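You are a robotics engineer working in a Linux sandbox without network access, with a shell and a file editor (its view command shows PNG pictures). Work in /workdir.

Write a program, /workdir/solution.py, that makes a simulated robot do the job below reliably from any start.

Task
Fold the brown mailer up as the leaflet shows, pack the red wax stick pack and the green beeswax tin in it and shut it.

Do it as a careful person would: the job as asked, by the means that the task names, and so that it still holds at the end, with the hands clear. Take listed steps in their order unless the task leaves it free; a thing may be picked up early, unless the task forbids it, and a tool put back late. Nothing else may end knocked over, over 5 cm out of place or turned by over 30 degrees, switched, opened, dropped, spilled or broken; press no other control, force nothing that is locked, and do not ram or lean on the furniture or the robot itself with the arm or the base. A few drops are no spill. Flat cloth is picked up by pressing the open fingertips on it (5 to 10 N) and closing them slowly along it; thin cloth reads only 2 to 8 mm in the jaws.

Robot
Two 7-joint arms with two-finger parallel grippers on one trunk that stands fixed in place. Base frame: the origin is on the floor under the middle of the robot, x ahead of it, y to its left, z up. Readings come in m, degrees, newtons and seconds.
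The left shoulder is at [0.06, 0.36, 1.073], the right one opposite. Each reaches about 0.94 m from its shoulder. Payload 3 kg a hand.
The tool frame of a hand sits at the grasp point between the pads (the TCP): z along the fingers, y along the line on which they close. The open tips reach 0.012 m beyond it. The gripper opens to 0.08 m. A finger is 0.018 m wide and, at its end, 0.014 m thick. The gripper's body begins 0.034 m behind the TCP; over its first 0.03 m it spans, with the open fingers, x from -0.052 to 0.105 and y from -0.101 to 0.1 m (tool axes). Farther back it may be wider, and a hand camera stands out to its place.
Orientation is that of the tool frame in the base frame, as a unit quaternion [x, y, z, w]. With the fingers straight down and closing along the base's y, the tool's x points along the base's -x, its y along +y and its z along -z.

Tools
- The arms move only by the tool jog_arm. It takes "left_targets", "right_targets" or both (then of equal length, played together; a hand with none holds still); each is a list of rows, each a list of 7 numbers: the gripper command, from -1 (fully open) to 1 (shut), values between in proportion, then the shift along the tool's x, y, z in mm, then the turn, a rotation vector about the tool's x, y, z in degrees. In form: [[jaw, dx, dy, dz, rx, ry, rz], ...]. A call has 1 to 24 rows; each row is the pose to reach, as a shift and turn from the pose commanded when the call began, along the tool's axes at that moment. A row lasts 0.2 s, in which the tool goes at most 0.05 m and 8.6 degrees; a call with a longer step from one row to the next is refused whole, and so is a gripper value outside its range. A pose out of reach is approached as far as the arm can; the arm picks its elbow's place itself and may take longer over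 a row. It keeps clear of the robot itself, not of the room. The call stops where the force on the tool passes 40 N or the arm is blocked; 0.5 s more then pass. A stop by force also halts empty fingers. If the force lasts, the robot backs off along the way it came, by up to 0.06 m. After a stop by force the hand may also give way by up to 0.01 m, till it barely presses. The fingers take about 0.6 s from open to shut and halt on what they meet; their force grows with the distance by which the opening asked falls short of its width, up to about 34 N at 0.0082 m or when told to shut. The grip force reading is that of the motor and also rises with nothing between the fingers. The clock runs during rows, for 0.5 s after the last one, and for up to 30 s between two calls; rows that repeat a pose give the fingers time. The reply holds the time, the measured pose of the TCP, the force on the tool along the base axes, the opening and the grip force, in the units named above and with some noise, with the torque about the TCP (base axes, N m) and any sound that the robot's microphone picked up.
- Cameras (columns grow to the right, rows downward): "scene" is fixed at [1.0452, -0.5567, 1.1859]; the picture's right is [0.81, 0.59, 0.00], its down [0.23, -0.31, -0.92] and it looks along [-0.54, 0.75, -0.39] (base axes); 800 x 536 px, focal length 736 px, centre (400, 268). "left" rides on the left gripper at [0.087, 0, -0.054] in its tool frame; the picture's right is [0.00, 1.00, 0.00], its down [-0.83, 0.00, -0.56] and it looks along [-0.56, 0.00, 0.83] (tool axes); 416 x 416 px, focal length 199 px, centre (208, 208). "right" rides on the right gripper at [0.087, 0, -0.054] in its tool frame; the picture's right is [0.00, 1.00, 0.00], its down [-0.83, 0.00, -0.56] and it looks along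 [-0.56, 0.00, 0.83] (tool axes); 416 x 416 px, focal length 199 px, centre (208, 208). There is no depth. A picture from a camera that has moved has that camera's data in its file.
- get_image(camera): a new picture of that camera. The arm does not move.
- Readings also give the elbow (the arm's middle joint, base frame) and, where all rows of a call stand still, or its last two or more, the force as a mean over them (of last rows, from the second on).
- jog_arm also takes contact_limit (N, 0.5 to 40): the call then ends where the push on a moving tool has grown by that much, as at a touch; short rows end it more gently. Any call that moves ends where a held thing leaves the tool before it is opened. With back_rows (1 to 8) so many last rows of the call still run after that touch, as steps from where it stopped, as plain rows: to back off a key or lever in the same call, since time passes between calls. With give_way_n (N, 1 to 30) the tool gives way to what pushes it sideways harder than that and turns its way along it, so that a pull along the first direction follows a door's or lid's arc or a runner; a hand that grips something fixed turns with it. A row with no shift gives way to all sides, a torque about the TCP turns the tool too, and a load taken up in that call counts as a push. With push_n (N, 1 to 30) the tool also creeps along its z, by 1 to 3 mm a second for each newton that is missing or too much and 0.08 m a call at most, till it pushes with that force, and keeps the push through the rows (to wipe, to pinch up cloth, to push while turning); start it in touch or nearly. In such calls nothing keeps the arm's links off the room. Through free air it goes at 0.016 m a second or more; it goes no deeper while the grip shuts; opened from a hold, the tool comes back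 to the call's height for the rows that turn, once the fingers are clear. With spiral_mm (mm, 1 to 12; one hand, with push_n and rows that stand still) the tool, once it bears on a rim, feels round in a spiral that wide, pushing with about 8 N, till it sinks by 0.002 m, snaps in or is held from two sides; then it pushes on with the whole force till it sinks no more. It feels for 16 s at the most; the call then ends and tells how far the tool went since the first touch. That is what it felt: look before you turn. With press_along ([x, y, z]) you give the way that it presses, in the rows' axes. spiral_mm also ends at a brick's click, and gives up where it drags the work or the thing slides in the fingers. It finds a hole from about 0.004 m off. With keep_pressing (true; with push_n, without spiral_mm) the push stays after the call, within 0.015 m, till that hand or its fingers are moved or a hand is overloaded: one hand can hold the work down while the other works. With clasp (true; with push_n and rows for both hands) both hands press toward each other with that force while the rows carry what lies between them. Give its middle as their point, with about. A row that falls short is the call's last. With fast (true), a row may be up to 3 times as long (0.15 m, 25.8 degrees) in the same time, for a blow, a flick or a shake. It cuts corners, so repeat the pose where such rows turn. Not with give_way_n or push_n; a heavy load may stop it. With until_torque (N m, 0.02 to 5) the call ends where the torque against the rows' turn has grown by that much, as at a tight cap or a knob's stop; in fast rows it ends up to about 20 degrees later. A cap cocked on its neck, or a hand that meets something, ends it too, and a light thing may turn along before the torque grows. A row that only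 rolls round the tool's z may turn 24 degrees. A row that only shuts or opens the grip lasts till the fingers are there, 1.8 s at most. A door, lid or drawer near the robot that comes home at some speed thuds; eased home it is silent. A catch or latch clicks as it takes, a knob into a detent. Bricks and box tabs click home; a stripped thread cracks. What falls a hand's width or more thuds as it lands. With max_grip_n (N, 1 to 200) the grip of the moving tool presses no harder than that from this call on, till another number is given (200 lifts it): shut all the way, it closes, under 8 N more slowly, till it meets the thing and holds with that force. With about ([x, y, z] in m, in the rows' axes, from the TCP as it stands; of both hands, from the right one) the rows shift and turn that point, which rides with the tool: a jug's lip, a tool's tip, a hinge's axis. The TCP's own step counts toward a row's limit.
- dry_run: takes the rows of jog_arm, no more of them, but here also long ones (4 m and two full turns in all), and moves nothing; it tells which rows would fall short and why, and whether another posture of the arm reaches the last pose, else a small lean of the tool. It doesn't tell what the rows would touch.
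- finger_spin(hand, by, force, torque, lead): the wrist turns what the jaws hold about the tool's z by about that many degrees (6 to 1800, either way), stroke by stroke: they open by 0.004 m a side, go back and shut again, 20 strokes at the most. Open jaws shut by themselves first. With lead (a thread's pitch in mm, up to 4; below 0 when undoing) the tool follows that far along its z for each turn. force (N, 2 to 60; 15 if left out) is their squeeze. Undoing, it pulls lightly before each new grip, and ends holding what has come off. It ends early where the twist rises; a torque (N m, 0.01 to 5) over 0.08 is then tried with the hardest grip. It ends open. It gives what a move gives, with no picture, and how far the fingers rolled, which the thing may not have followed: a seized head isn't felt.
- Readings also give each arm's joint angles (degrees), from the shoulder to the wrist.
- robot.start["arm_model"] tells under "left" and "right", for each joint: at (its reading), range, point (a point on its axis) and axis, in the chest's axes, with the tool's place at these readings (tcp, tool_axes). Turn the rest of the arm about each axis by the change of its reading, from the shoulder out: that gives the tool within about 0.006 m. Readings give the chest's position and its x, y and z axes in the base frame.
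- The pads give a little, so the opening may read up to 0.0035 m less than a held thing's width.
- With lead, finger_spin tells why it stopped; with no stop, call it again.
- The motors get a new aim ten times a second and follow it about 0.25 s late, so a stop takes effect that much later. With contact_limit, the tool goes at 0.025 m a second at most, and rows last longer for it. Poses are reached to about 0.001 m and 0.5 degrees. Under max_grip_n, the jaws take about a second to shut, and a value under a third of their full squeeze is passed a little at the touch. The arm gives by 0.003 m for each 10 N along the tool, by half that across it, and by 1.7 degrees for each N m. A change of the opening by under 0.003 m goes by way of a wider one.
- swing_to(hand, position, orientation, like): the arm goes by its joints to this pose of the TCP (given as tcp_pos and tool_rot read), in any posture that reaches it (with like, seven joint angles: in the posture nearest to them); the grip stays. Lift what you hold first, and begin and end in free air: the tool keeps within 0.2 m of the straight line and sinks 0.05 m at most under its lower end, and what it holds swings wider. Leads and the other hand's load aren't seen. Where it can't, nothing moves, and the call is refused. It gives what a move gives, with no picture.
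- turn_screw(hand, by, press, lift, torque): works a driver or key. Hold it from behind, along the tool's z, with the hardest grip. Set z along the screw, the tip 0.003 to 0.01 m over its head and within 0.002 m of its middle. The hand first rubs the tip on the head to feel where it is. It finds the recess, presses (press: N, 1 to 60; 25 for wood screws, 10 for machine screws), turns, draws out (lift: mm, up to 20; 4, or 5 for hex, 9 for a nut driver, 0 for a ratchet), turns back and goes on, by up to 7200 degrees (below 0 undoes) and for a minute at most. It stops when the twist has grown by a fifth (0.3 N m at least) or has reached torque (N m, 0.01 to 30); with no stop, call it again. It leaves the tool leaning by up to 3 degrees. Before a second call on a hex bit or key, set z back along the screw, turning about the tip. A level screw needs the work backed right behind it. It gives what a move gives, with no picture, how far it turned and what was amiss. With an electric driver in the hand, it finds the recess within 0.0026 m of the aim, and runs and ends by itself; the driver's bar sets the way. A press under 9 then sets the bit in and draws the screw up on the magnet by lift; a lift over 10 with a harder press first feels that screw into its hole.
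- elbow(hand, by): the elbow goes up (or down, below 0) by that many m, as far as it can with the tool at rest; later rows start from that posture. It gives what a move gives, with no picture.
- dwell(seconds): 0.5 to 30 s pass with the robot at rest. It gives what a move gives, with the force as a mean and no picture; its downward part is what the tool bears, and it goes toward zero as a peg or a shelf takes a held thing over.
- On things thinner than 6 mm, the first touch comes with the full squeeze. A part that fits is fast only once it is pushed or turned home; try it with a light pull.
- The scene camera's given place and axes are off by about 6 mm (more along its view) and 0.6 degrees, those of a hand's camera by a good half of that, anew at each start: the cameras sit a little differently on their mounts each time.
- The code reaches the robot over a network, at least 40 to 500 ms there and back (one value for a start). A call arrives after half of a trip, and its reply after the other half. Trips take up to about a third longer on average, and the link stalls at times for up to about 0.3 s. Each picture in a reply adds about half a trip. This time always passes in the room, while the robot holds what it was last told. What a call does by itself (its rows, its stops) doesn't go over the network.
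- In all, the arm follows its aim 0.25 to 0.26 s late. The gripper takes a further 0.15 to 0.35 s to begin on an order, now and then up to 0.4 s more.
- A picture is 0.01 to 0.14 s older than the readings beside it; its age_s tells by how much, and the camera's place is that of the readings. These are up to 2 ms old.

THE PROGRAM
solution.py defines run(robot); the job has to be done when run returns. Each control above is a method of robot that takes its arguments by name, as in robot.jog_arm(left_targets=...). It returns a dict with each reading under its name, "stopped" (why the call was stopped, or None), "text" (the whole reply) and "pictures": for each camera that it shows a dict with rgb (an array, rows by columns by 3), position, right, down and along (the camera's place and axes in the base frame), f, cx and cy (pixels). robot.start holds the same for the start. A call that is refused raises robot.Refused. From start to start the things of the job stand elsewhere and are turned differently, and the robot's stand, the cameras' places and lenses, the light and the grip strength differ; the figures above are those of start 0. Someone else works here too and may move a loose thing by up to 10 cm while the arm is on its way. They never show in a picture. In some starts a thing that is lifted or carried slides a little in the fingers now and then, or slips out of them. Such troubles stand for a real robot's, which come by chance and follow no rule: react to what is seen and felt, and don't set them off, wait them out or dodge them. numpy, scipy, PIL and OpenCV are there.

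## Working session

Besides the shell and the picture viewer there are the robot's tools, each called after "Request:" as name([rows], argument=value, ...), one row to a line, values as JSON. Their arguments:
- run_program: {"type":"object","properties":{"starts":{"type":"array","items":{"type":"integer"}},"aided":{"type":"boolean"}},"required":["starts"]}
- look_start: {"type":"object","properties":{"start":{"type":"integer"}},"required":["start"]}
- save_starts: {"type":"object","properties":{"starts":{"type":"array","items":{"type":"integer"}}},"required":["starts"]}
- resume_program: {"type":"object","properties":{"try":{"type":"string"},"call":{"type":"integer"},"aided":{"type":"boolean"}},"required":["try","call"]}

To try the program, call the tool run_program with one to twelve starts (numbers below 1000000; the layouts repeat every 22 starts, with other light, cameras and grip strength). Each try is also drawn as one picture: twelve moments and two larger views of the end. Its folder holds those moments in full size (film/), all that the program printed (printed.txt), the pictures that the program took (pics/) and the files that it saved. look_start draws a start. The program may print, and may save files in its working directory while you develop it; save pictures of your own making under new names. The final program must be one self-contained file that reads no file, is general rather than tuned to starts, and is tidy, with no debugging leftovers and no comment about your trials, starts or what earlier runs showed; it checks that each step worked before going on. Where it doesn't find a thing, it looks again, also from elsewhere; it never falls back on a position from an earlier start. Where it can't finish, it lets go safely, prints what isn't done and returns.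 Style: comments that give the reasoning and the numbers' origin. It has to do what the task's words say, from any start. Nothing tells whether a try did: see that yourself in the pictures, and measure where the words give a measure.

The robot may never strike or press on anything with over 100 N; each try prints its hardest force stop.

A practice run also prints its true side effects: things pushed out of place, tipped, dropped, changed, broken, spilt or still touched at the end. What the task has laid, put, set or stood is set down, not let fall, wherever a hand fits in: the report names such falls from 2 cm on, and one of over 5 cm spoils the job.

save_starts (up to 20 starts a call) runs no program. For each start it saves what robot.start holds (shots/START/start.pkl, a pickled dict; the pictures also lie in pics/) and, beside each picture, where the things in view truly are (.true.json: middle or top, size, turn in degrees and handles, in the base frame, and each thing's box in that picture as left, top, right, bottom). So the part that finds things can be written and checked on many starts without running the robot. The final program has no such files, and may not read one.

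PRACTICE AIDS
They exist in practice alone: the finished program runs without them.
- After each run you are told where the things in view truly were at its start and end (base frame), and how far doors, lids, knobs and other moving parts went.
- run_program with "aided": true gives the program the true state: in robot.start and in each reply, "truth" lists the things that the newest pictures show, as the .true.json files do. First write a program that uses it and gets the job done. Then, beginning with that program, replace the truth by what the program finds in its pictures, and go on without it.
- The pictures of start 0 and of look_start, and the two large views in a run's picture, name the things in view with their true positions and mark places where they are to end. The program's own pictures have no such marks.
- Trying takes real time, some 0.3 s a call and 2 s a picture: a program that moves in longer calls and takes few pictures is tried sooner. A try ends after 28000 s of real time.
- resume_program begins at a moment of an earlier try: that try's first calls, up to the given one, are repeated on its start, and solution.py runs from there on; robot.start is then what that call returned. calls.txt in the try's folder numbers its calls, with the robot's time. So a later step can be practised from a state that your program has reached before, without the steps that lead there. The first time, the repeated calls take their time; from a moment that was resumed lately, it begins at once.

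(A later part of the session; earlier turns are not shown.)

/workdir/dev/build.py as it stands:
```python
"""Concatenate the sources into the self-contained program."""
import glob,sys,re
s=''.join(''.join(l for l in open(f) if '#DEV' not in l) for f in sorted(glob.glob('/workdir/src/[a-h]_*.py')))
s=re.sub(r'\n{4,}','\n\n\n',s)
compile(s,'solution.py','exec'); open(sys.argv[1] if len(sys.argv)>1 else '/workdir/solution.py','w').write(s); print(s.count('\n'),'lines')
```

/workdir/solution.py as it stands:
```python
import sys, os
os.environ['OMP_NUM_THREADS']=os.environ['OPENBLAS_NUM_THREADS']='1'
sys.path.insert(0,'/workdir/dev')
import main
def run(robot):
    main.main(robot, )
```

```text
truly, at the start (base frame, m): brown mailer middle [0.593, -0.1, 0.741], turned -48.0 degrees; red wax stick pack middle [0.613, 0.194, 0.748], turned -80.0 degrees; brown mailer inside top [0.596, -0.098, 0.743], turned -48.0 degrees; green beeswax tin middle [0.374, 0.062, 0.749], turned 128.0 degrees; brown mailer right front ear middle [0.605, -0.234, 0.741], turned to -0.0 degrees (shut 90.0, open 0.0); brown mailer front wall middle [0.532, -0.155, 0.741], turned to 0.0 degrees (shut 90.0, open 0.0); mailer leaflet middle [0.81, 0.198, 0.887], turned -42.0 degrees; brown mailer right outer wall middle [0.672, -0.189, 0.741], turned to -0.0 degrees (shut 90.0, open 0.0); brown mailer right wall top middle [0.695, -0.214, 0.741], turned to -0.0 degrees (shut 90.0, open 0.0); brown mailer right inner wall middle [0.717, -0.238, 0.741], turned to -0.0 degrees (shut 90.0, open 0.0); brown mailer left front ear middle [0.461, -0.074, 0.741], turned to -0.0 degrees (shut 90.0, open 0.0); brown mailer right back ear middle [0.725, -0.126, 0.741], turned to 0.0 degrees (shut 90.0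, open 0.0); brown mailer back wall middle [0.654, -0.045, 0.741], turned to -0.0 degrees (shut 90.0, open 0.0); brown mailer left lid wing middle [0.647, 0.082, 0.741], turned to 0.0 degrees (shut 90.0, open 0.0); brown mailer left outer wall middle [0.513, -0.012, 0.741], turned to -0.0 degrees (shut 90.0, open 0.0); brown mailer left back ear middle [0.581, 0.034, 0.741], turned to 0.0 degrees (shut 90.0, open 0.0)
truly, at the end (base frame, m): brown mailer middle [0.561, -0.075, 0.741], turned -80.0 degrees; brown mailer right wall top middle [0.576, -0.159, 0.802], turned to 92.8 degrees (shut 90.0, open 0.0); brown mailer right outer wall middle [0.576, -0.162, 0.772], turned to 89.6 degrees (shut 90.0, open 0.0); brown mailer right inner wall middle [0.575, -0.155, 0.773], turned to 86.6 degrees (shut 90.0, open 0.0); brown mailer right lid wing middle [0.575, -0.147, 0.778], turned to 100.5 degrees (shut 90.0, open 0.0); brown mailer front wall middle [0.51, -0.084, 0.772], turned to 89.2 degrees (shut 90.0, open 0.0); brown mailer lid middle [0.561, -0.075, 0.8], turned to 91.4 degrees (shut 90.0, open 0.0); brown mailer left wall top middle [0.546, 0.009, 0.803], turned to 89.9 degrees (shut 90.0, open 0.0); brown mailer back wall middle [0.611, -0.066, 0.772], turned to 91.2 degrees (shut 90.0, open 0.0); brown mailer left outer wall middle [0.546, 0.012, 0.772], turned to 89.5 degrees (shut 90.0, open 0.0); brown mailer left inner wall middle [0.547, 0.005, 0.773], turned to 89.4 degrees (shut 90.0, open 0.0)
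truly, parts that move: brown mailer right front ear turns from 90 (shut) to 0 (open) degrees: -0 at the start, -27.8 to 159.7 on the way, 89.4 at the end; brown mailer front wall turns from 90 (shut) to 0 (open) degrees: 0 at the start, 0 to 148.5 on the way, 89.2 at the end; brown mailer right outer wall turns from 90 (shut) to 0 (open) degrees: -0 at the start, -0.3 to 90.5 on the way, 89.6 at the end; brown mailer right wall top turns from 90 (shut) to 0 (open) degrees: -0 at the start, -0.9 to 94.1 on the way, 92.8 at the end; brown mailer right inner wall turns from 90 (shut) to 0 (open) degrees: -0 at the start, -0 to 137.4 on the way, 86.6 at the end; brown mailer left front ear turns from 90 (shut) to 0 (open) degrees: -0 at the start, -27.8 to 163.1 on the way, 89.5 at the end; brown mailer right back ear turns from 90 (shut) to 0 (open) degrees: 0 at the start, -33.8 to 158.7 on the way, 89.4 at the end; brown mailer back wall turns from 90 (shut) to 0 (open) degrees: -0 at the start, -0 to 149.8 on the way, 91.2 at the end
Trouble: the hand has no hold on it
Trouble: the mailer is out of reach

start 2034: the program ran to its end; ended at 1013 s after 577 calls; force stops 0; side effects: none; picture: runs/096_start2034/film.png
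truly, at the start (base frame, m): brown mailer middle [0.552, -0.051, 0.741], turned -50.0 degrees; red wax stick pack middle [0.432, 0.236, 0.748], turned -28.0 degrees; brown mailer inside top [0.555, -0.049, 0.743], turned -50.0 degrees; green beeswax tin middle [0.568, 0.232, 0.749], turned 56.0 degrees; brown mailer right front ear middle [0.559, -0.185, 0.741], turned to -0.0 degrees (shut 90.0, open 0.0); brown mailer right outer wall middle [0.628, -0.143, 0.741], turned to -0.0 degrees (shut 90.0, open 0.0); brown mailer front wall middle [0.489, -0.103, 0.741], turned to -0.0 degrees (shut 90.0, open 0.0); brown mailer right wall top middle [0.65, -0.169, 0.741], turned to -0.0 degrees (shut 90.0, open 0.0); brown mailer right inner wall middle [0.671, -0.194, 0.741], turned to -0.0 degrees (shut 90.0, open 0.0); brown mailer right back ear middle [0.683, -0.082, 0.741], turned to 0.0 degrees (shut 90.0, open 0.0); brown mailer left inner wall middle [0.433, 0.092, 0.741], turned to -0.0 degrees (shut 90.0, open 0.0); brown mailer back wall middle [0.615, 0.001, 0.741], turned to -0.0 degrees (shut 90.0, open 0.0); brown mailer left lid wing middle [0.614, 0.129, 0.741], turned to 0.0 degrees (shut 90.0, open 0.0); brown mailer left back ear middle [0.545, 0.083, 0.741], turned to 0.0 degrees (shut 90.0, open 0.0); brown mailer left front ear middle [0.421, -0.02, 0.741], turned to -0.0 degrees (shut 90.0, open 0.0); brown mailer left wall top middle [0.454, 0.067, 0.741], turned to -0.0 degrees (shut 90.0, open 0.0)
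truly, at the end (base frame, m): brown mailer right wall top middle [0.581, -0.1, 0.802], turned to 91.0 degrees (shut 90.0, open 0.0); brown mailer left wall top middle [0.566, 0.07, 0.802], turned to 91.3 degrees (shut 90.0, open 0.0); brown mailer right outer wall middle [0.581, -0.103, 0.772], turned to 89.5 degrees (shut 90.0, open 0.0); brown mailer right inner wall middle [0.581, -0.096, 0.773], turned to 88.3 degrees (shut 90.0, open 0.0); brown mailer left outer wall middle [0.565, 0.073, 0.772], turned to 89.5 degrees (shut 90.0, open 0.0); brown mailer left inner wall middle [0.566, 0.066, 0.773], turned to 88.0 degrees (shut 90.0, open 0.0); brown mailer front wall middle [0.522, -0.02, 0.772], turned to 89.2 degrees (shut 90.0, open 0.0); brown mailer lid middle [0.574, -0.015, 0.8], turned to 91.4 degrees (shut 90.0, open 0.0)
truly, parts that move: brown mailer right front ear turns from 90 (shut) to 0 (open) degrees: -0 at the start, -39.3 to 159.2 on the way, 89.4 at the end; brown mailer right outer wall turns from 90 (shut) to 0 (open) degrees: -0 at the start, -0.9 to 90.5 on the way, 89.5 at the end; brown mailer front wall turns from 90 (shut) to 0 (open) degrees: -0 at the start, -0 to 151.4 on the way, 89.2 at the end; brown mailer right wall top turns from 90 (shut) to 0 (open) degrees: -0 at the start, -0.9 to 94.1 on the way, 91 at the end; brown mailer right inner wall turns from 90 (shut) to 0 (open) degrees: -0 at the start, -0 to 136.4 on the way, 88.3 at the end; brown mailer right back ear turns from 90 (shut) to 0 (open) degrees: 0 at the start, -35.9 to 158.9 on the way, 89.4 at the end; brown mailer left inner wall turns from 90 (shut) to 0 (open) degrees: -0 at the start, -0 to 136 on the way, 88 at the end; brown mailer back wall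 turns from 90 (shut) to 0 (open) degrees: -0 at the start, -0.1 to 150.3 on the way, 91.2 at the end

start 2022: the program ran to its end; ended at 1105 s after 706 calls; force stops 0; side effects: none; picture: runs/096_start2022/film.png
truly, at the start (base frame, m): brown mailer middle [0.598, -0.069, 0.741], turned -128.0 degrees; red wax stick pack middle [0.85, -0.018, 0.748], turned -42.0 degrees; brown mailer inside top [0.601, -0.071, 0.743], turned -128.0 degrees; green beeswax tin middle [0.64, 0.174, 0.749], turned 89.0 degrees; brown mailer right wall top middle [0.504, -0.189, 0.741], turned to -0.0 degrees (shut 90.0, open 0.0); brown mailer right outer wall middle [0.525, -0.163, 0.741], turned to -0.0 degrees (shut 90.0, open 0.0); brown mailer right inner wall middle [0.484, -0.215, 0.741], turned to -0.0 degrees (shut 90.0, open 0.0); brown mailer right front ear middle [0.468, -0.104, 0.741], turned to -0.0 degrees (shut 90.0, open 0.0); brown mailer right back ear middle [0.596, -0.203, 0.741], turned to 0.0 degrees (shut 90.0, open 0.0); brown mailer front wall middle [0.533, -0.019, 0.741], turned to 0.0 degrees (shut 90.0, open 0.0); brown mailer back wall middle [0.663, -0.119, 0.741], turned to -0.0 degrees (shut 90.0, open 0.0); brown mailer right lid wing middle [0.666, -0.247, 0.741], turned to 0.0 degrees (shut 90.0, open 0.0); brown mailer lid middle [0.726, -0.168, 0.741], turned to -0.0 degrees (shut 90.0, open 0.0); brown mailer left front ear middle [0.6, 0.066, 0.741], turned to -0.0 degrees (shut 90.0, open 0.0); brown mailer left outer wall middle [0.671, 0.025, 0.741], turned to -0.0 degrees (shut 90.0, open 0.0); brown mailer left back ear middle [0.728, -0.033, 0.741], turned to 0.0 degrees (shut 90.0, open 0.0)
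truly, at the end (base frame, m): brown mailer middle [0.605, -0.03, 0.741], turned -110.0 degrees; thin shelf board middle [0.42, -0.492, 0.789], turned -45.0 degrees; thin shelf board middle [0.39, -0.522, 0.789], turned -45.0 degrees; thin shelf board middle [0.361, -0.552, 0.789], turned -45.0 degrees; scalloped partition middle [0.331, -0.581, 0.789], turned 45.0 degrees; brown mailer right wall top middle [0.575, -0.11, 0.802], turned to 91.1 degrees (shut 90.0, open 0.0); scalloped partition middle [0.301, -0.611, 0.789], turned -135.0 degrees; brown mailer right outer wall middle [0.574, -0.113, 0.772], turned to 89.5 degrees (shut 90.0, open 0.0); brown mailer right inner wall middle [0.577, -0.107, 0.773], turned to 88.2 degrees (shut 90.0, open 0.0); mailer leaflet middle [0.765, -0.382, 0.887], turned -134.0 degrees; brown mailer lid middle [0.605, -0.03, 0.8], turned to 91.4 degrees (shut 90.0, open 0.0); brown mailer left wall top middle [0.635, 0.05, 0.802], turned to 93.4 degrees (shut 90.0, open 0.0); brown mailer front wall middle [0.556, -0.012, 0.772], turned to 89.2 degrees (shut 90.0, open 0.0); brown mailer left outer wall middle [0.636, 0.053, 0.772], turned to 89.6 degrees (shut 90.0, open 0.0)
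truly, parts that move: brown mailer right wall top turns from 90 (shut) to 0 (open) degrees: -0 at the start, -1 to 94.1 on the way, 91.1 at the end; brown mailer right outer wall turns from 90 (shut) to 0 (open) degrees: -0 at the start, -0.2 to 90.5 on the way, 89.5 at the end; brown mailer right inner wall turns from 90 (shut) to 0 (open) degrees: -0 at the start, -0 to 137.5 on the way, 88.2 at the end; brown mailer right front ear turns from 90 (shut) to 0 (open) degrees: -0 at the start, -32.2 to 161.3 on the way, 89.4 at the end; brown mailer right back ear turns from 90 (shut) to 0 (open) degrees: 0 at the start, -41.1 to 157.3 on the way, 89.4 at the end; brown mailer front wall turns from 90 (shut) to 0 (open) degrees: 0 at the start, 0 to 149.6 on the way, 89.2 at the end; brown mailer back wall turns from 90 (shut) to 0 (open) degrees: -0 at the start, -0 to 151.6 on the way, 91.2 at the end; brown mailer right lid wing turns from 90 (shut) to 0 (open) degrees: 0 at the start, 0 to 171.4 on the way, 100.2 at the end
Trouble: the mailer is out of reach
Trouble: stopped in row 14 (right hand): the held thing left the tool; the commanded pose is now the measured one
Trouble: stopped in row 8 (right hand): the held thing left the tool; the commanded pose is now the measured one
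```

```bash
cd /workdir; cp -r src /tmp/src_bak_096; for d in runs/096_*; do echo "## $d"; grep -n -i -E "TROUBLE|passed its limit|not done|held back" $d/log.txt | cut -c1-220; done; grep -n -i "limit" runs/096_start2026/calls.txt | grep -v contact_limit | head -3 | cut -c1-300; tail -12 runs/096_start2026/log.txt | cut -c1-400
```

```text
## runs/096_start2022
115:TROUBLE the mailer is out of reach
210:TROUBLE stopped in row 14 (right hand): the held thing left the tool; the commanded pose is now the measured one
220:TROUBLE stopped in row 8 (right hand): the held thing left the tool; the commanded pose is now the measured one
## runs/096_start2026
## runs/096_start2027
209:TROUBLE stopped in row 9 (left hand): the held thing left the tool; the commanded pose is now the measured one
## runs/096_start2029
44:TROUBLE the hand has no hold on it
129:TROUBLE the mailer is out of reach
## runs/096_start2031
## runs/096_start2034
## runs/096_start2035
46:TROUBLE stopped in row 11 (left hand): the held thing left the tool; the commanded pose is now the measured one
## runs/096_start2037
## runs/096_start2039
## runs/096_start2041
146:TROUBLE the mailer is out of reach
## runs/096_start2042
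## runs/096_start2044
119:TROUBLE the mailer is out of reach
233:TROUBLE the beeswax tin is not where it was
[518] 856s on rim l(-82,-10,72|-0,-2,21) r(20,99,217|1,0,2)  box(-1,-0,0)
[519] 860s 40 l(-82,-10,72|-1,-2,20) r(20,56,209|4,-2,14) lid=12 T=8 box(-1,-0,0)
[521] 865s closed l(-82,-10,72|-1,-2,19) r(20,40,154|-0,-1,2) B=86 lid=4 T=107 rwt=93 box(-1,-0,0)
  [526] STOP stopped in row 3 (right hand): the held thing left the tool; the commanded pose is now the measured one
[528] 876s 68 l(-82,-9.6,72|-0,-1,23) r(19,-28,83|-3,-2,3) B=91 lid=69 T=105 lwt=95 liw=85 rwt=91 riw=88 box(-1,3,0)
[537] 894s pressed l(-82,-9.3,72|-1,-0,23) r(21,-39,61|3,-3,12) F=85 lid=92 T=88 box(-1,3,0)
[545] 907s tidied l(-82,-9.1,72|-0,-0,23) r(21,-86,47|3,-4,0) F=89 box(-1,4,0)
  <51> see brown q1.00,486 err(0.3,0.4,-0.3) lid87/92 T90/88
[550] 910s after l(-142,-9.9,129|-1,0,0) r(20,-100,128|0,0,0) lwt=94 box(-2,3,0)
  routes [('left', 56, 0, 0), ('right', 63, 0, 0)]
[556] 920s END  box(-2,3,0)
real 1381 cpu 49
```

```bash
cd /workdir; sed -n 42,200p src/e_steps.py
```

```text
# ---------------------------------------------------------------------------------------------
# Holding down and lifting a flat panel
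# ---------------------------------------------------------------------------------------------

def bear_on(g, h, touching, newtons=24):
    """Come down on the card slowly enough not to jolt, and press."""
    g.move({h: up(touching, -2)}, step=1.2, hold=2)
    g.press(h, newtons)


def hold_flap(g, B, h, m):
    g.move({h: on_flap(B, m, 168, 0, CARD + 7)}, opening=64)
    bear_on(g, h, on_flap(B, m, 168, 0, CARD), 25)


def brace(g, h, way):
    """Lean the holding hand 2.6 mm (6 N) against the push to come, so that the blank can't slide."""
    g.nudge(h, 2.6 * way, step=1, hold=1)
    g.press(h, 23)


def let_go(g, h, z=100):
    g.move({h: [up(g.cmd[h], d) for d in (2, 5, 10, z)]})


def toggle(g, h, edge, way, arc, away, far=6):
    """Raise a flat panel by its end: no finger gets under it, but friction on the cut edge lifts it.

    edge: the tip against the panel's end on the table; way: along the panel toward its crease;
    arc(d): the rising path of a tip that is aimed d beyond the end. Gives that d."""
    def at(z, back):
        return T((0, 0, z) - back * way) @ edge

    for _ in range(3):
        g.move({h: at(7, far)}, step=20)
        g.move({h: at(3, far)}, step=1.5)
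        g.move({h: at(3, 5)}, step=6)
        g.settle(h, at(.7, 3.5))
        g.press(h, 11, way, 2.3, 8, travel=16)
        d = (g.cmd[h] - edge)[:3, 3] @ way + 2 if g.real else 4.5
        g.st(f'squeeze {d:.1f}')  #DEV
        g.move({h: arc(d)[:3]}, step=2)
        g.move({h: arc(d)[3:]}, step=8, hold=1)
        g.st('toggled')  #DEV
        if not g.real or np.linalg.norm(g.force(h)) > 2:  # the crease pushes back on the finger
            return d
        g.move({h: away}, step=15)
    raise Amiss('a panel would not rise')


# ---------------------------------------------------------------------------------------------
# Front and back wall. A crease rests at 0.58 of its largest bend, or up to 17 degrees below.
# P is the hand that folds and H the one that holds.
# ---------------------------------------------------------------------------------------------

def start_front(g, B, P):
    """Bend the front wall to 134, so that it rests at about 75."""
    H, x = other(P), 45 if P == 'right' else -45

    def hold(z, y=16):
        return facing(B, (0, y, z), 20, 1, 1)

    def edge(y, z):
        return facing(B, (0, y, z), 0, -1, 1)

    def push(r, a, lean=0, x=0):
        return before_front(B, x, r, a, lean)

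    g.enter({P: edge(-140, 150), H: hold(150, 60)})
    g.move({H: [hold(40), hold(9)], P: [edge(-125, 40), edge(-118, 7)]}, opening={H: 60, P: 40})
    bear_on(g, H, hold(CARD), 20)
    brace(g, H, -B[:3, 1])
    r = 60 - toggle(g, P, edge(-111.5, 0), B[:3, 1], lambda d: [push(60 - d, a) for a in (2, 5, 10, 20, 30, 38)],
                    [push(75, 40), push(75, 10)])
    # Bent to 51 it stays open by 20, enough to come at its face from below.
    g.move({P: [push(r, 45), push(r + 1, 51), push(r + 3, 51), push(62, 49), push(70, 40, 5), push(70, 15, 20, x), push(64, 11, 20, x)]}, step=12)
    g.st('let go')  #DEV
    g.move({P: [push(*p, x) for p in ((57, 13, 20), (54, 22, 20), (52, 35, 22), (50, 50, 26), (47, 65, 28))]}, step=6)
    g.move({P: [push(45, a, 28, x) for a in (80, 95, 110, 125, 134)]}, step=10, hold=6)
    g.st('134')  #DEV
    g.move({P: [push(45, a, 28, x) for a in (120, 105, 90, 75, 58)]}, step=12)
    g.move({P: [push(70, 52, 20, x), facing(B, (0, -120, 130), -10)], H: [hold(20), hold(130, 110)]})


def start_back(g, B, P):
    """Hold the back wall down and lift the base off it by the front crease.

    Lifting the far end instead would bend the lid's crease, which is the weaker."""
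    H = other(P)

    def hold(z):
        return facing(B, (0, 106, z), 28, 1, 1)

    def lift(r, a, lean):
        return facing(B, (0, *on_wall(51.5, -1, r, a)), -lean, 1, 1)

    g.enter({P: facing(B, (0, -120, 150), 0, 1), H: hold(130)})
    g.move({H: [hold(40), hold(9)], P: [facing(B, (0, -100, z), 0, 1, 1) for z in (70, 10)]}, opening={H: 60, P: 40})
    bear_on(g, H, hold(CARD), 20)
    brace(g, H, -B[:3, 1])
    r = 104.5 - toggle(g, P, facing(B, (0, -53, 0), 0, 1, 1), B[:3, 1],
                       lambda d: [lift(104.5 - d, a, 0) for a in (1.5, 3, 6, 12, 20)] + [lift(104.5 - d, 30, 4)],
                       [lift(150, 25, 0), lift(152, 4, 0)], far=46)
    g.move({P: [lift(r + d, a, lean) for d, a, lean in ((0, 40, 8), (0, 50, 12), (1, 60, 16), (1, 68, 18), (1, 78, 20))]}, step=10)
    g.dwell(4)
    g.st('78')  #DEV
    g.move({P: [lift(r + 3, 60, 20), lift(r + 5, 45, 20), lift(125, 38, 15)]}, step=12)
    g.move({H: [hold(15), facing(B, (0, 160, 90), 15, 1, 1), facing(B, (0, 170, 220), 0, 1, 1)],
            P: [lift(160, 38, 10), facing(B, (0, -120, 170), 0, 1), facing(B, (0, -120, 220), 0, 1)]}, step=25)


def on_raised_flap(B, m, a, z=0):
    """The holding hand on side flap m while the base is raised by a about the back crease."""
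    y, height = on_wall(51.5, -1, 87, a)
    return on_flap(B, m, 185, y + 42, height + CARD + z)


def raise_back(g, B, P, m, cam):
    """Press the base flat again, which raises the lid's end, and push that over to 126."""
    H = other(P)

    def at_tuck(a, lean, out=0):
        # The finger's face, 22 mm above its tip, meets the end of the tuck flap, 214.5 from the crease.
        return facing(B, (0, 51.5 + 214.5 * cd(a) + out - 22 * sd(lean), 214.5 * sd(a) - 22 * cd(lean)), lean, cam, -1)

    g.enter({H: on_raised_flap(B, m, 50, 140), P: facing(B, (0, 200, 240), 0, cam)})
    g.move({H: on_raised_flap(B, m, 50, 10), P: g.cmd[P]}, opening={H: 56, P: 0})
    g.move({H: [on_raised_flap(B, m, a) for a in (45, 35, 25, 15, 5)]}, step=8)
    bear_on(g, H, on_raised_flap(B, m, 0))
    g.st('side')  #DEV
    g.move({P: [up(at_tuck(33, 5, 24), 60), at_tuck(33, 10, 20)]}, step=30)
    g.move({P: [at_tuck(*p) for p in ((35, 24), (45, 25), (55, 25), (65, 20), (78, 15), (90, 12))]
            + [behind_back(B, 190, *p, cam) for p in ((102, 8), (115, 2), (133, -4))]}, step=18)
    g.dwell(3)
    g.st('126')  #DEV
    g.move({P: [behind_back(B, 195, *p, cam) for p in ((110, 6), (92, 16), (75, 25), (58, 30))] + [facing(B, (0, 205, 235), 0, cam)]}, step=30)
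    let_go(g, H)


def crease_back(g, B, P, m):
    """Press the back wall over to about 149, so that it rests at 87."""
    H = other(P)
    g.enter({P: facing(B, (0, 205, 235), 0, 1), H: on_raised_flap(B, m, 0, 100)})
    g.move({H: on_raised_flap(B, m, 0, 7), P: g.cmd[P]}, opening={H: 56, P: 0})
    bear_on(g, H, on_raised_flap(B, m, 0))
    g.move({P: [facing(B, (0, y, z), lean, 1) for y, z, lean in ((207, 125, 0), (170, 82, 24), (125, 47, 45))]}, step=25)
    g.move({P: [behind_back(B, 50, *p) for p in ((80, 45), (95, 36), (110, 25), (128, 18))]}, step=10)
    g.move({P: behind_back(B, 50, 141, 12)}, step=3, hold=1)
    g.press(P, 16, B[:3, :3] @ (0, -sd(146), cd(146)), 2, 4, 1.5, travel=20)
    g.dwell(5)
    g.st('152')  #DEV
    g.move({P: [behind_back(B, 50, *p) for p in ((140, 14), (130, 18), (110, 28), (90, 40), (75, 45))]}, step=8, hold=2)
    g.move({P: [facing(B, (0, y, z), lean, 1) for y, z, lean in ((120, 80, 35), (150, 160, 15), (150, 270, 0))]})
    let_go(g, H)


def crease_front(g, B, P, m):
```

```bash
cd /workdir; ls /tmp/src_bak_096 | head -3; for d in runs/096_*; do echo "## $d"; grep -n -E "STOP" $d/log.txt | grep -v "left the tool" | cut -c1-220; done; for s in 2026 2041 2039; do echo "#### $s"; grep -n -B3 -A2 "STOP.*limit\|STOP.*force" runs/096_start$s/log.txt | cut -c1-200 | head -24; done
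```

```text
__pycache__
a_geometry.py
b_shapes.py
## runs/096_start2022
## runs/096_start2026
32:  [29] STOP stopped in row 5 (left hand): limit at 40 N 
## runs/096_start2027
## runs/096_start2029
## runs/096_start2031
74:  [73] STOP stopped in row 9 (right hand): the force on the tool changed by as much as was asked; the commanded pose now l
## runs/096_start2034
## runs/096_start2035
## runs/096_start2037
## runs/096_start2039
73:  [70] STOP stopped in row 9 (left hand): the force on the tool changed by as much as was asked; the commanded pose now li
86:  [107] STOP stopped in row 5 (left hand): limit at 40 N 
## runs/096_start2041
33:  [45] STOP stopped in row 9 (right hand): the force on the tool changed by as much as was asked; the commanded pose now l
71:  [128] STOP stopped in row 4 (left hand): limit at 40 N 
## runs/096_start2042
## runs/096_start2044
129:  [262] STOP stopped in row 9 (right hand): the force on the tool changed by as much as was asked; the commanded pose now l
#### 2026
29-  routes [('left', 54, 0, 0), ('right', 101, 0, 0)]
30-  <3> see brown q0.94,444 err(-0.6,0.9,-0.3)
31-  <3> see green q0.83,40 err(-1.2,4.7,-0.0) BIG
32:  [29] STOP stopped in row 5 (left hand): limit at 40 N 
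33-[32] 60s squeeze 5.8 l(2.4,8.7,5.8|-4,9,22) r(0.1,-121,0.6|1,-12,2)  box(1,-0,0)
34-[34] 64s toggled l(2.5,9.2,5.8|-4,9,22) r(0.2,-111,35|1,-17,7) F=34 box(1,0,0)
#### 2041
30-  <5> see green q0.84,91 err(-0.3,0.8,-0.0)
31-  <6> see green q0.88,95 err(0.4,-0.0,-0.0)
32-[42] 75s grip 52.6 r(0.3,0.2,6.3|-0,-0,0)  box(251,-41,10)
33:  [45] STOP stopped in row 9 (right hand): the force on the tool changed by as much as was asked; the commanded pose now l
34-[45] 85s grip 52.6 r(459,-99,6.5|-0,0,-0)  box(251,-41,10)
35-   aside green now 20 then 20 apart 478 edge 30
--
68-[117] == start_front m28 ['right'] [531. -16. -45.] real 279
69-  routes [('left', 115, 0, 0), ('right', 54, 0, 0)]
70-  <16> see brown q0.86,403 err(-0.3,-0.2,-0.5)
71:  [128] STOP stopped in row 4 (left hand): limit at 40 N 
72-[138] 246s squeeze 6.1 l(1.1,7.8,5.8|-5,3,21) r(0.2,-121,0.9|1,-13,3)  box(2,0,0)
73-[140] 250s toggled l(1.5,10,5.8|-2,6,21) r(-0.1,-109,35|1,-15,4) F=33 box(2,2,-1)
#### 2039
70-  <8> see green q0.94,90 err(0.9,0.1,-0.0)
71-  <9> see green q0.90,71 err(1.1,-0.5,-0.0)
72-[68] 114s grip 52.4 l(0.1,-0.4,6.5|-0,0,0)  box(254,83,-36)
73:  [70] STOP stopped in row 9 (left hand): the force on the tool changed by as much as was asked; the commanded pose now li
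74-[70] 118s grip 52.4 l(-14,-16,6.3|0,-0,-0)  box(254,83,-36)
75-   aside green now 21 then 21 apart 25 edge 22
--
83-[89] == start_back m28 ['left'] [ 486.   14. -130.] real 252
84-  routes [('right', 71, 0, 0), ('left', 91, 0, 0)]
85-  <13> see brown q0.90,358 err(-0.6,1.1,0.1)
86:  [107] STOP stopped in row 5 (left hand): limit at 40 N 
87-[112] 185s squeeze 14.7 l(0.2,-53,0.1|-2,-13,5) r(-0.3,98,7.0|6,2,26) F=101 box(-0,7,1) t1
88-[114] 189s toggled l(-0.5,-40,45|-2,-13,4) r(-0.9,100,7.0|6,6,26) F=79 box(-0,9,1) t26
```

```bash
cd /workdir; python3 dev/build.py; python3 dev/lint.py; wc solution.py; cp solution.py /tmp/solution_096.py; sed -n 1,60p solution.py
```

```text
2520 lines
unused local g in track_good
unused local newtons in press
unused local seconds in dwell
g. attrs never set: {'real'}
longest line 153
  2520  16455 118531 solution.py
"""Folds the brown mailer, packs the wax sticks and the beeswax in it and shuts it.

Lengths are in mm, angles in degrees, forces in N. A hand's pose is that of the middle of its
fingertips' end. The mailer's frame B lies on the table under the middle of its base, with X to the
right and Y toward the lid; m = -1 stands for its left side and m = +1 for its right.

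The card springs back by about 40 % of a bend, so every crease is bent well past the angle at which
it is to rest. The blank slides at under 1 N, so one hand holds it down while the other folds.
"""
import contextlib
import copy
import functools
import itertools
import re

import cv2
import numpy as np
from scipy.linalg import block_diag
from scipy.ndimage import map_coordinates
from scipy.spatial.transform import Rotation

A = np.array
HANDS = ('left', 'right')
TABLE = 740.0  # height of the table top in the base frame
CARD = 3.0     # thickness of the card; its creases turn about its middle


class Stop(Exception):
    """The job can't go on."""


class Amiss(Exception):
    """A step didn't go as planned; after a look it may be tried again."""


# ---------------------------------------------------------------------------------------------
# Geometry
# ---------------------------------------------------------------------------------------------

def sd(a):
    return np.sin(np.radians(a))


def cd(a):
    return np.cos(np.radians(a))


def wrap(a, period=360):
    return (a + period / 2) % period - period / 2


def other(hand):
    return HANDS[hand == 'left']


def unit(v):
    return v / np.sqrt((v * v).sum(-1, keepdims=True))


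def cross(a, b):
```

```bash
cd /workdir; ls runs/096_start2026; sed -n 18,32p runs/096_start2026/calls.txt | cut -c1-260; echo; sed -n 124,131p runs/096_start2041/calls.txt | cut -c1-260; echo; sed -n 101,112p runs/096_start2039/calls.txt | cut -c1-260; sed -n 76,95p runs/096_start2039/log.txt | cut -c1-200; grep -h "squeeze" runs/09[56]_*/log.txt | awk '{print $4}' | tr '\n' ' '
```

```text
calls.txt
cp0.pkl
cp1.pkl
cp10.pkl
cp11.pkl
cp12.pkl
cp13.pkl
cp14.pkl
cp2.pkl
cp3.pkl
cp4.pkl
cp5.pkl
cp6.pkl
cp7.pkl
cp8.pkl
cp9.pkl
film
film.png
log.txt
pics
printed.txt
recs.pkl
solution.py
18 37.7 s jog_arm
19 40.1 s jog_arm
20 42.6 s jog_arm
21 44.2 s jog_arm
22 45.6 s jog_arm
23 47.3 s jog_arm
24 48.2 s jog_arm
25 49.4 s jog_arm
26 50.3 s jog_arm
27 51.7 s jog_arm
28 54.1 s jog_arm
29 55.6 s jog_arm
30 58.1 s jog_arm
31 59.0 s jog_arm
32 60.4 s jog_arm

124 221.5 s jog_arm
125 224.1 s jog_arm
126 226.5 s jog_arm
127 228.1 s jog_arm
128 229.7 s jog_arm
129 231.9 s jog_arm
130 232.9 s jog_arm
131 234.7 s jog_arm

101 166.1 s jog_arm
102 166.9 s jog_arm
103 168.1 s jog_arm
104 170.1 s jog_arm
105 171.4 s jog_arm
106 172.6 s jog_arm
107 174.2 s jog_arm
108 176.6 s jog_arm
109 178.0 s jog_arm
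110 180.4 s jog_arm
111 182.6 s jog_arm
112 184.8 s jog_arm
  <10> see green q0.88,95 err(1.6,-0.5,-0.0)
[75] == drag_by_front m23 ['right', 1] [ 468. -142. -126.] real 213
  routes [('left', 98, 0, 0), ('right', 79, 0, 0)]
  <11> see brown q0.98,437 err(0.1,1.8,0.0)
[84] 141s dragged r(-116,-144,40|0,-1,-0) F=72 box(-137,-79,-4) t1
  <12> see brown q0.99,491 err(-0.4,1.6,-0.1)
[89] CHECKPOINT 1
[89] == start_back m28 ['left'] [ 486.   14. -130.] real 252
  routes [('right', 71, 0, 0), ('left', 91, 0, 0)]
  <13> see brown q0.90,358 err(-0.6,1.1,0.1)
  [107] STOP stopped in row 5 (left hand): limit at 40 N 
[112] 185s squeeze 14.7 l(0.2,-53,0.1|-2,-13,5) r(-0.3,98,7.0|6,2,26) F=101 box(-0,7,1) t1
[114] 189s toggled l(-0.5,-40,45|-2,-13,4) r(-0.9,100,7.0|6,6,26) F=79 box(-0,9,1) t26
[116] 196s 78 l(-0.4,22,87|0,-2,-0) r(-0.9,100,6.9|4,6,26) F=71 low=2 row=2 box(-1,9,1) t71
  <14> see brown q0.93,417 err(-1.4,1.2,-0.5) B-1/0 tilt37/35
[121] 201s after l(-0.3,-120,219|-0,-0,1) r(-0.4,160,220|-0,-0,-0)  box(-0,9,1) t35
[121] CHECKPOINT 2
[121] == raise_back m26 ['right', -1, 1] [ 495.   10. -130.] real 320
  routes [('left', 37, 0, 0), ('right', 84, 0, 0)]
  <15> see brown q0.90,425 err(-1.5,1.3,-0.7)
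6.1 6.8 4.8 6.3 6.2 5.2 5.5 6.0 5.5 6.9 6.8 5.3 5.6 7.1 6.3 6.8 5.7 5.5 4.7 6.8 5.1 7.2 5.3 6.2 5.8 6.3 5.5 6.7 7.3 7.2 5.4 5.4 4.5 6.7 7.0 8.2 5.3 6.0 5.0 6.1 6.1 6.9 5.8 7.0 5.2 6.9 6.6 5.4 5.4 7.4 5.8 7.1 5.8 6.8 5.8 4.5 5.3 7.5 7.4 5.7 6.7 6.8 6.7 5.0 5.6 6.7 5.0 5.9 2.9 4.4 4.2 4.0 3.2 4.4 5.3 5.0 5.4 5.0 6.5 5.1 4.8 14.7 6.9 6.8 6.1 6.0 4.7 5.4 6.0 7.0 4.7 7.0 5.6 7.1 6.4 5.2 
```

```bash
cd /workdir; grep -n -i -E "DEV|trial|debug|start [0-9]|layout|earlier run|open\(|pickle|imwrite|truth|print\(|TODO|measured|tried|found that|seen in" solution.py; sed -n 200,490p src/e_steps.py
```

```text
33:    """A step didn't go as planned; after a look it may be tried again."""
155:# Shapes of the things, as measured in pictures of them
313:        self.develop()
319:    def develop(self):
1823:    (best, ways), place, tried = rate(g, stage, here), here, []
1826:        if best >= 13 or len(tried) == (6 if best > 8 else 14) or stage.strain(*spot) > 3:
1829:        if any(np.linalg.norm((A(spot) - p) / (45, 45, 9)) < 1 for p in tried) or inside_table(g, apply(B, base)) < 15:
1833:        tried.append(spot)
1999:        v.develop()
2359:    print('Trouble:', trouble)
2514:        todo = [f'folding {fold.name}' for stage in g.stages for fold in stage.folds] + [f'packing {good.name}' for good in g.to_pack]
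2515:        if todo:
2516:            print(f'Stopped: {trouble}. Not done:', ', '.join(dict.fromkeys(todo)))
def crease_front(g, B, P, m):
    """Press the front wall over to about 149, so that it rests at 87."""
    def push(r, a, lean=28):
        return before_front(B, m * 20, r, a, lean)

    g.enter({P: facing(B, (m * 20, -140, 130), 0, -1, 1), other(P): on_flap(B, -m, 168, 0, 130)})
    hold_flap(g, B, other(P), -m)
    g.move({P: [push(85, 30, 20), push(52, 35, 24)] + [push(45, a) for a in (50, 65, 80, 95, 110, 128)]}, step=12, opening=40)
    g.move({P: push(45, 141)}, step=3, hold=1)
    g.press(P, 17, B[:3, :3] @ (0, sd(146), cd(146)), 2, 4, 1.5, travel=20)
    g.dwell(5)
    g.st('152')  #DEV
    g.move({P: [push(45, a) for a in (140, 130, 115, 100, 85, 66)]}, step=8)
    g.move({P: facing(B, (m * 60, -120, 110), -10)})
    let_go(g, other(P))


# ---------------------------------------------------------------------------------------------
# Ears and side walls
# ---------------------------------------------------------------------------------------------

def one_finger(B, m, end, p, lean, yaw):
    """The open hand on side m, turned by yaw from closing along X; p is the tip that works at this end."""
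    R = rot_z(m * yaw) @ axes((0, sd(lean), -cd(lean)), (0, -1, 0))
    return B @ T((A(p, float) + 47 * end * A([cd(yaw), sd(yaw), 0])) * (m, 1, 1), R)


def on_ear(B, m, end, a, lift=0):
    """A fingertip on the outer face of the front (end = -1) or back ear, folded by a.

    It stays low: a higher push would tip the wall and dig the ear's corner into the flap. It rises
    by 3 + lift before 96, where that corner crosses the slot in the base."""
    if end > 0:
        r, z, lean, yaw = np.interp(a, (55, 100, 140), (46, 41, 38)), 18, 28, np.clip(85 - 1.1 * a, 0, 85)
    else:
        r, z, lean, yaw = np.interp(a, (55, 100, 140), (44, 38, 36)), 19, np.interp(a, (100, 160), (28, 5)), 90
    n, z = A([sd(a), end * cd(a)]), z + np.interp(a, (65, 100), (-1 - lift / 2, 2 + lift / 2))
    depth = CARD / 2 + 7 * abs(n @ (cd(yaw), sd(yaw))) + 9 * cd(lean) * abs(n @ (-sd(yaw), cd(yaw)))
    return one_finger(B, m, end, (*((85, end * 51.5) + r * A([cd(a), -end * sd(a)]) + n * depth), z), lean, yaw)


def fold_ear(g, B, P, m, end):
    """Sweep an ear in to 165."""
    way_in = (180, 90, 125, 18), (165, 100, 70, 24), (145, 108, 30, 28), (125, 106, 19, 28)
    way_in = [one_finger(B, m, end, (x, end * y, z), lean, 88) for x, y, z, lean in way_in]
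    g.enter({P: way_in[0], other(P): on_flap(B, -m, 168, 0, 130)})
    hold_flap(g, B, other(P), -m)
    g.move({P: way_in[1:]}, opening=80, step=30)
    lift = 5 * min(g.failures, 2)  # if its corner has caught, the ear is drawn up more
    g.move({P: [on_ear(B, m, end, a, lift) for a in range(-10, 81, 15)]}, step=10)
    g.st('80')  #DEV
    g.fault(('ear', m, end))  #DEV
    g.move({P: [on_ear(B, m, end, a, lift * (a < 115)) for a in (*range(95, 160, 15), 165)]}, step=6, contact_limit=8 + lift / 2)
    g.dwell(2)
    g.st('165')  #DEV
    g.move({P: [on_ear(B, m, end, a) for a in (150, 135, 120, 105, 90)]}, step=8)
    g.move({P: [one_finger(B, m, end, p, lean, 45 - 45 * end) for p, lean in (((125, end * 12, 30), 28), ((175, -20, 95), 15))]}, step=25)
    let_go(g, other(P))


def square_walls(g, B, P, m):
    """Push both walls up to 87. The side walls latch only between them if they don't lean inward."""
    def at_lid(y, z):
        return facing(B, (m * 25, y, z), -8, -1, -1)

    g.enter({P: facing(B, (m * 60, -95, 110), -15), other(P): on_flap(B, -m, 168, 0, 130)})
    hold_flap(g, B, other(P), -m)
    g.move({P: before_front(B, m * 35, 50, 62, 15)}, opening=40)
    g.move({P: [before_front(B, m * 35, r, a, 15) for r, a in ((48, 80), (46, 87))]}, step=3, hold=2)
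    g.st('front up')  #DEV
    g.move({P: before_front(B, m * 35, 46, 78, 15)}, step=3)
    g.move({P: [facing(B, (m * 35, -80, 90), -15), facing(B, (m * 25, -20, 240), -8), at_lid(135, 240), at_lid(135, 185)]})
    g.move({P: [at_lid(85, 195), at_lid(56, 195)]}, step=8, hold=2)
    g.st('back up')  #DEV
    g.move({P: at_lid(80, 195)}, step=6)
    g.move({P: at_lid(85, 245)})
    let_go(g, other(P))


ROLLING = 44  # opening of the hand that rolls a side wall over


def astride(B, m, z, lean):
    """The outer finger's inner corner on the upright outer wall, at height z."""
    return outward(B, m, 91 - ROLLING / 2 * cd(lean), -22, z + ROLLING / 2 * sd(lean), lean)


def lift_by_inner_wall(g, B, h, m):
    """If the inner wall has stood up and left the outer one flat, pinch it and draw that up to 75."""
    x = m * apply(inv(g.box.pose) @ g.box.slabs()['inner', m][0], (0, 42, 0))[0]
    g.move({h: [outward(B, m, x, -22, z) for z in (110, 70)]}, opening=ROLLING)
    g.move({h: outward(B, m, x, -22, 36)}, step=8)
    g.move({h: outward(B, m, 156, -22, 36)}, step=4)
    g.move({h: g.cmd[h]}, opening=0, max_grip_n=15)
    g.st('pinched')  #DEV
    g.move({h: [outward(B, m, 88.3 + 67.8 * cd(a), -22, 36 + 67.8 * sd(a)) for a in range(15, 76, 15)]}, step=6, hold=4)
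    g.st('lifted')  #DEV
    g.move({h: g.cmd[h]}, opening=ROLLING, max_grip_n=200)
    g.move({h: outward(B, m, 125, -22, 135)}, step=10)
    g.st('freed')  #DEV


def roll_side(g, B, P, m, second):
    """Raise a side flap, roll its inner wall over the ears and press it into its slot.

    The other hand holds the far flap or, for the second side, the finished wall."""
    H = other(P)

    def tip(x, z, lean=0):
        # The inner finger's edge at (x, z).
        return outward(B, m, x + (ROLLING / 2 + 14) * cd(lean), -22, z - (ROLLING / 2 + 14) * sd(lean), lean)

    def arc(d, angles=(2, 5, 10, 20, 32, 45)):
        # The 6.7 mm strip turns about half as far as the inner wall.
        return [tip(149.4 + 6.7 * cd(a / 2) + (57.9 - d) * cd(a) + .8 * sd(a), 1.5 + 6.7 * sd(a / 2) + (57.9 - d) * sd(a) - .8 * cd(a))
                for a in angles]

    def on_top(z):
        return outward(B, -m, 85 + 47, -22, z)

    g.enter({P: tip(220, 140), H: on_top(130) if second else on_flap(B, -m, 168, 0, 130)})
    if second:
        g.move({H: on_top(71)}, opening=80, step=20)
        bear_on(g, H, on_top(64.5), 25)
    else:
        hold_flap(g, B, H, -m)
    raised = g.box['top', m] + g.box['inner', m] if g.real else 0
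    slack = raised > 62  # an earlier attempt has taken the spring out of the inner wall
    if g.real and g.box['outer', m] > max(25, 108 - raised):
        # The wall is half rolled already and leans inward: come down outside it and push it up.
        g.move({P: [T(x * m * B[:3, 0]) @ astride(B, m, z, 30) for x, z in ((85, 95), (70, 50), (45, 44), (0, 42))]}, opening=ROLLING, step=8)
    else:
        if slack:
            lift_by_inner_wall(g, B, P, m)
            g.move({P: [tip(205, 135), tip(195, 50, 22), tip(163, 50, 28)]}, step=15)
        else:
            g.move({P: tip(223, 30)}, opening=ROLLING)
            g.feel_down({P: tip(221, 10)})
            g.nudge(H, 2.6 * m * B[:3, 0], step=1)
            if raised < 25:
                d = toggle(g, P, tip(214, 0), -m * B[:3, 0], arc, [tip(215, 50), tip(225, 30)])
                g.move({P: arc(d, (58, 70))}, step=8, hold=1)
                g.move({P: [tip(182, 62), tip(205, 55), tip(222, 30)]}, step=15)
            # Now the end stands off the table: get under it, and wipe up and over with the finger's side.
            # The wipe begins only 25 mm from the crease: farther out it would bend that and not raise the outer wall.
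            g.move({P: [tip(219, 4), tip(213, 4), tip(207, 13, 5), tip(195, 24, 12), tip(178, 28, 17), tip(157, 28, 17)]}, step=8)
        if ('wipe', m) in getattr(g, 'faults', []): g.move({P: [tip(149, 54, 25), tip(136, 78, 28), tip(112, 91, 30)]}, step=10); g.st('cut'); g.fault(('wipe', m))  #DEV
        g.move({P: [tip(149, 54, 25), tip(136, 78, 28), tip(116, 91, 30), tip(90, 92, 30)]}, step=10)
        g.st('3/4')  #DEV
        g.fault(('3/4', m))  #DEV
        g.move({P: tip(62, 82, 30)}, step=8, contact_limit=10)  # 4 N, unless the outer finger lands on the wall's top
        g.st('over')  #DEV
        g.move({P: [astride(B, m, z, 30) for z in ((54, 42) if slack else (42,))]}, step=8)
    g.st('level')  #DEV
    # The holding hand has to make room. From then on it is the inner wall's spring that keeps the
    # box from sliding away, so a slack one is bent further down first.
    down = [astride(B, m, 37, 20), astride(B, m, 34, 8), astride(B, m, 33, 0)]
    if slack:
        g.move({P: down[:2]}, step=4, turn=3)
        g.st('held down')  #DEV
    g.move({H: [up(g.cmd[H], 6), T(-50 * m * B[:3, 0]) @ up(g.cmd[H], 50)]}, step=25)
    g.move({P: down[2 * slack:]}, step=4, turn=3)
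    g.st('down')  #DEV
    if g.real:
        latch(g, B, P, m)
    g.move({P: astride(B, m, 100, 0)}, step=25)


def latch(g, B, h, m):
    """Pinch the double wall shut, which puts its tab over the slot, and press it home with the palm."""
    clicks = g.clicks
    for opening in (8.8, 8, 9.6, 7):  # the wall is 9.7 thick; the opening decides where the tab lands
        # The inner tip has to stay on the inner wall's face: on its end it would jam and tip the box.
        g.move({h: g.cmd[h]}, opening=30, hold=4, max_grip_n=200)
        g.move({h: astride(B, m, 29, 0)}, opening=20, step=2, hold=4)
        g.move({h: astride(B, m, 25, 0)}, step=2)
        g.move({h: g.cmd[h]}, opening=opening, hold=5)
        g.st(f'pinch {g.width(h):.1f}')  #DEV
        if opening == 8.8 > g.width(h):
            break  # the wall is not between the fingers
        if g.width(h) < 13:
            g.move({h: astride(B, m, 19, 0)}, step=2, hold=2)
            for newtons in (16, 21, 25, 28, 30, 30, 30, 30):
                # Give way to side forces, which would jam the tab.
                F = g.force(h)
                g.nudge(h, (*F[:2] / 2.6, -min(3, (newtons - F[2]) / 3)), step=1.5, hold=2)
                g.st(f'bear {g.width(h):.1f} c{g.clicks - clicks}')  #DEV
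                if g.clicks > clicks and newtons > 25:
                    break
            g.move({h: astride(B, m, 22, 0)}, step=3, hold=1)
        g.move({h: g.cmd[h]}, opening=30, hold=2)
        if g.clicks > clicks:
            return
        g.move({h: astride(B, m, 31, 0)}, step=3)
    g.move({h: g.cmd[h]}, opening=80, hold=2)  # else the inner wall springs open and hooks the finger


# ---------------------------------------------------------------------------------------------
# Wings and lid
# ---------------------------------------------------------------------------------------------

def fold_wing(g, B, P, m):
    """Push a wing round to the front of the upright lid and pinch it flat there; it rests at 100."""
    H = other(P)

    def at(x, y, z=108):
        return from_side(B, m, x, y, z)

    def push(a, r):
        return at(81.2 + r * cd(a) + 1.5 * sd(a), 85.5 - r * sd(a) + 1.5 * cd(a))

    def hold(z):
        return facing(B, (-m * 42, -51.5, z))

    g.enter({P: at(175, 90, 150), H: facing(B, (-m * 42, -60, 130))})
    g.move({H: hold(68)}, opening=60)
    bear_on(g, H, hold(61.5), 25)
    g.move({P: [at(150, 97, 120), at(116, 95)]}, opening=40, step=20)
    g.move({P: [push(a, 35) for a in (0, 15, 30, 45)]}, step=5)
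    g.move({P: [push(60, 38), push(75, 41), push(90, 43), at(66, 43), at(48, 47)]}, step=7)
    g.move({P: at(48, 48)}, opening=8, hold=3, max_grip_n=200)
    g.dwell(4)
    g.st('pinched')  #DEV
    g.move({P: g.cmd[P]}, opening=40)
    g.move({P: [at(66, 44), at(95, 44), at(130, 30, 130)]}, step=12)
    let_go(g, H, 70)


def across(B, m, y, z, lean=0):
    """A hand that closes along Y and leans to the front, its camera toward side m."""
    return B @ T((m * 20, y, z), axes((0, sd(lean), -cd(lean)), (m, 0, 0)))


def on_ridge(B, m, lid, tuck, lean):
    """Fingers 32 apart astride the crease between lid and tuck flap, one tip on each."""
    n = A([(cd(a), sd(a)) for a in (lid, lid + tuck)])
    ridge = 51.5 - 99.7 * sd(lid), 62.3 + 99.7 * cd(lid)
    return across(B, m, *(ridge + np.linalg.solve(n, CARD / 2 + 16 * (n @ (cd(lean), sd(lean))) * (-1, 1))), lean)


def shut_lid(g, B, P, m):
    """Tip the tuck flap forward by its edge, steer it in behind the front wall and press the lid down."""
    H = other(P)

    def hold(z):
        return from_side(B, -m, 86.5 - 9 * cd(68), -10, z + 9 * sd(68), 68)

    def on_rim(a, dz=0):
        # The front finger follows the flap's edge from where it was seen to its arc about the crease.
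        return across(B, m, 90.5 - 54 * sd(a) + 1.5 * cd(a) + seen * max(0, 1 - a / 20), 162 + 54 * cd(a) + 1.5 * sd(a) + dz)

    begun = g.real and g.box['tuck'] > 45  # by an attempt that was broken off
    seen = (inv(g.box.pose) @ g.box.slabs()['tuck'][0] @ (0, 54, 0, 1))[1] - 51.5 if g.real and not begun else 0
    # Bent to 120, the flap's edge passes inside the front wall's top while the lid is at 60.
    stops = (8, 112, 0), (20, 112, 3), (35, 115, 10), (50, 119, 18), (60, 120, 22), (68, 114, 22)
    g.enter({P: on_rim(0, 40), H: hold(110)})
    g.move({H: hold(71), P: on_rim(0, 40 if begun else 7)}, opening={H: 46, P: 32 if begun else 66}, step=20)
    bear_on(g, H, hold(64.5), 22)
    if begun:
        stops = [p for p in stops if p[0] > g.box['lid'] - 8]
        g.move({P: up(on_ridge(B, m, *stops[0]), 50) if stops else across(B, m, -40, 170)})
    else:
        g.move({P: on_rim(0, -1)}, step=1.2, hold=1)
        g.st('on rim')  #DEV
        g.move({P: [on_rim(a, -1) for a in (10, 20, 30, 40)]}, step=3)
        g.st('40')  #DEV
        g.move({P: [on_rim(a) for a in (50, 62, 75, 90)] + [across(B, m, 41, 152)]}, step=6, hold=1)
        g.move({P: g.cmd[P]}, opening=32)
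        g.st('closed')  #DEV
    for p in stops:
        g.move({P: on_ridge(B, m, *p)}, step=6)
        g.fault(p)  #DEV
    g.st('68')  #DEV
    g.move({P: g.cmd[P]}, opening=44)
    g.move({P: across(B, m, -40, 90, 5)}, step=5)
    g.move({P: across(B, m, -40, 70)}, step=4)
    g.move({P: across(B, m, -40, 63)}, step=1.5, hold=1)
    g.press(P, 12, most=2)
    g.dwell(4)
    g.st('pressed')  #DEV
    # The flap has pushed the front wall out a little on its way in: ease that upright again.
    g.move({P: [across(B, m, -40, 75), across(B, m, -105, 75), across(B, m, -105, 48)]}, step=20)
    g.move({P: across(B, m, -89, 48)}, step=2, hold=2)
    with contextlib.suppress(Amiss):
        g.press(P, 3.5, B[:3, 1], 2, 1.5, travel=5)
    g.st('tidied')  #DEV
    g.move({P: [across(B, m, -100, 48), across(B, m, -100, 130)]}, step=20)
    g.move({H: [up(g.cmd[H], 8), from_side(B, -m, 140, -10, 130, 68)]})


# ---------------------------------------------------------------------------------------------
```

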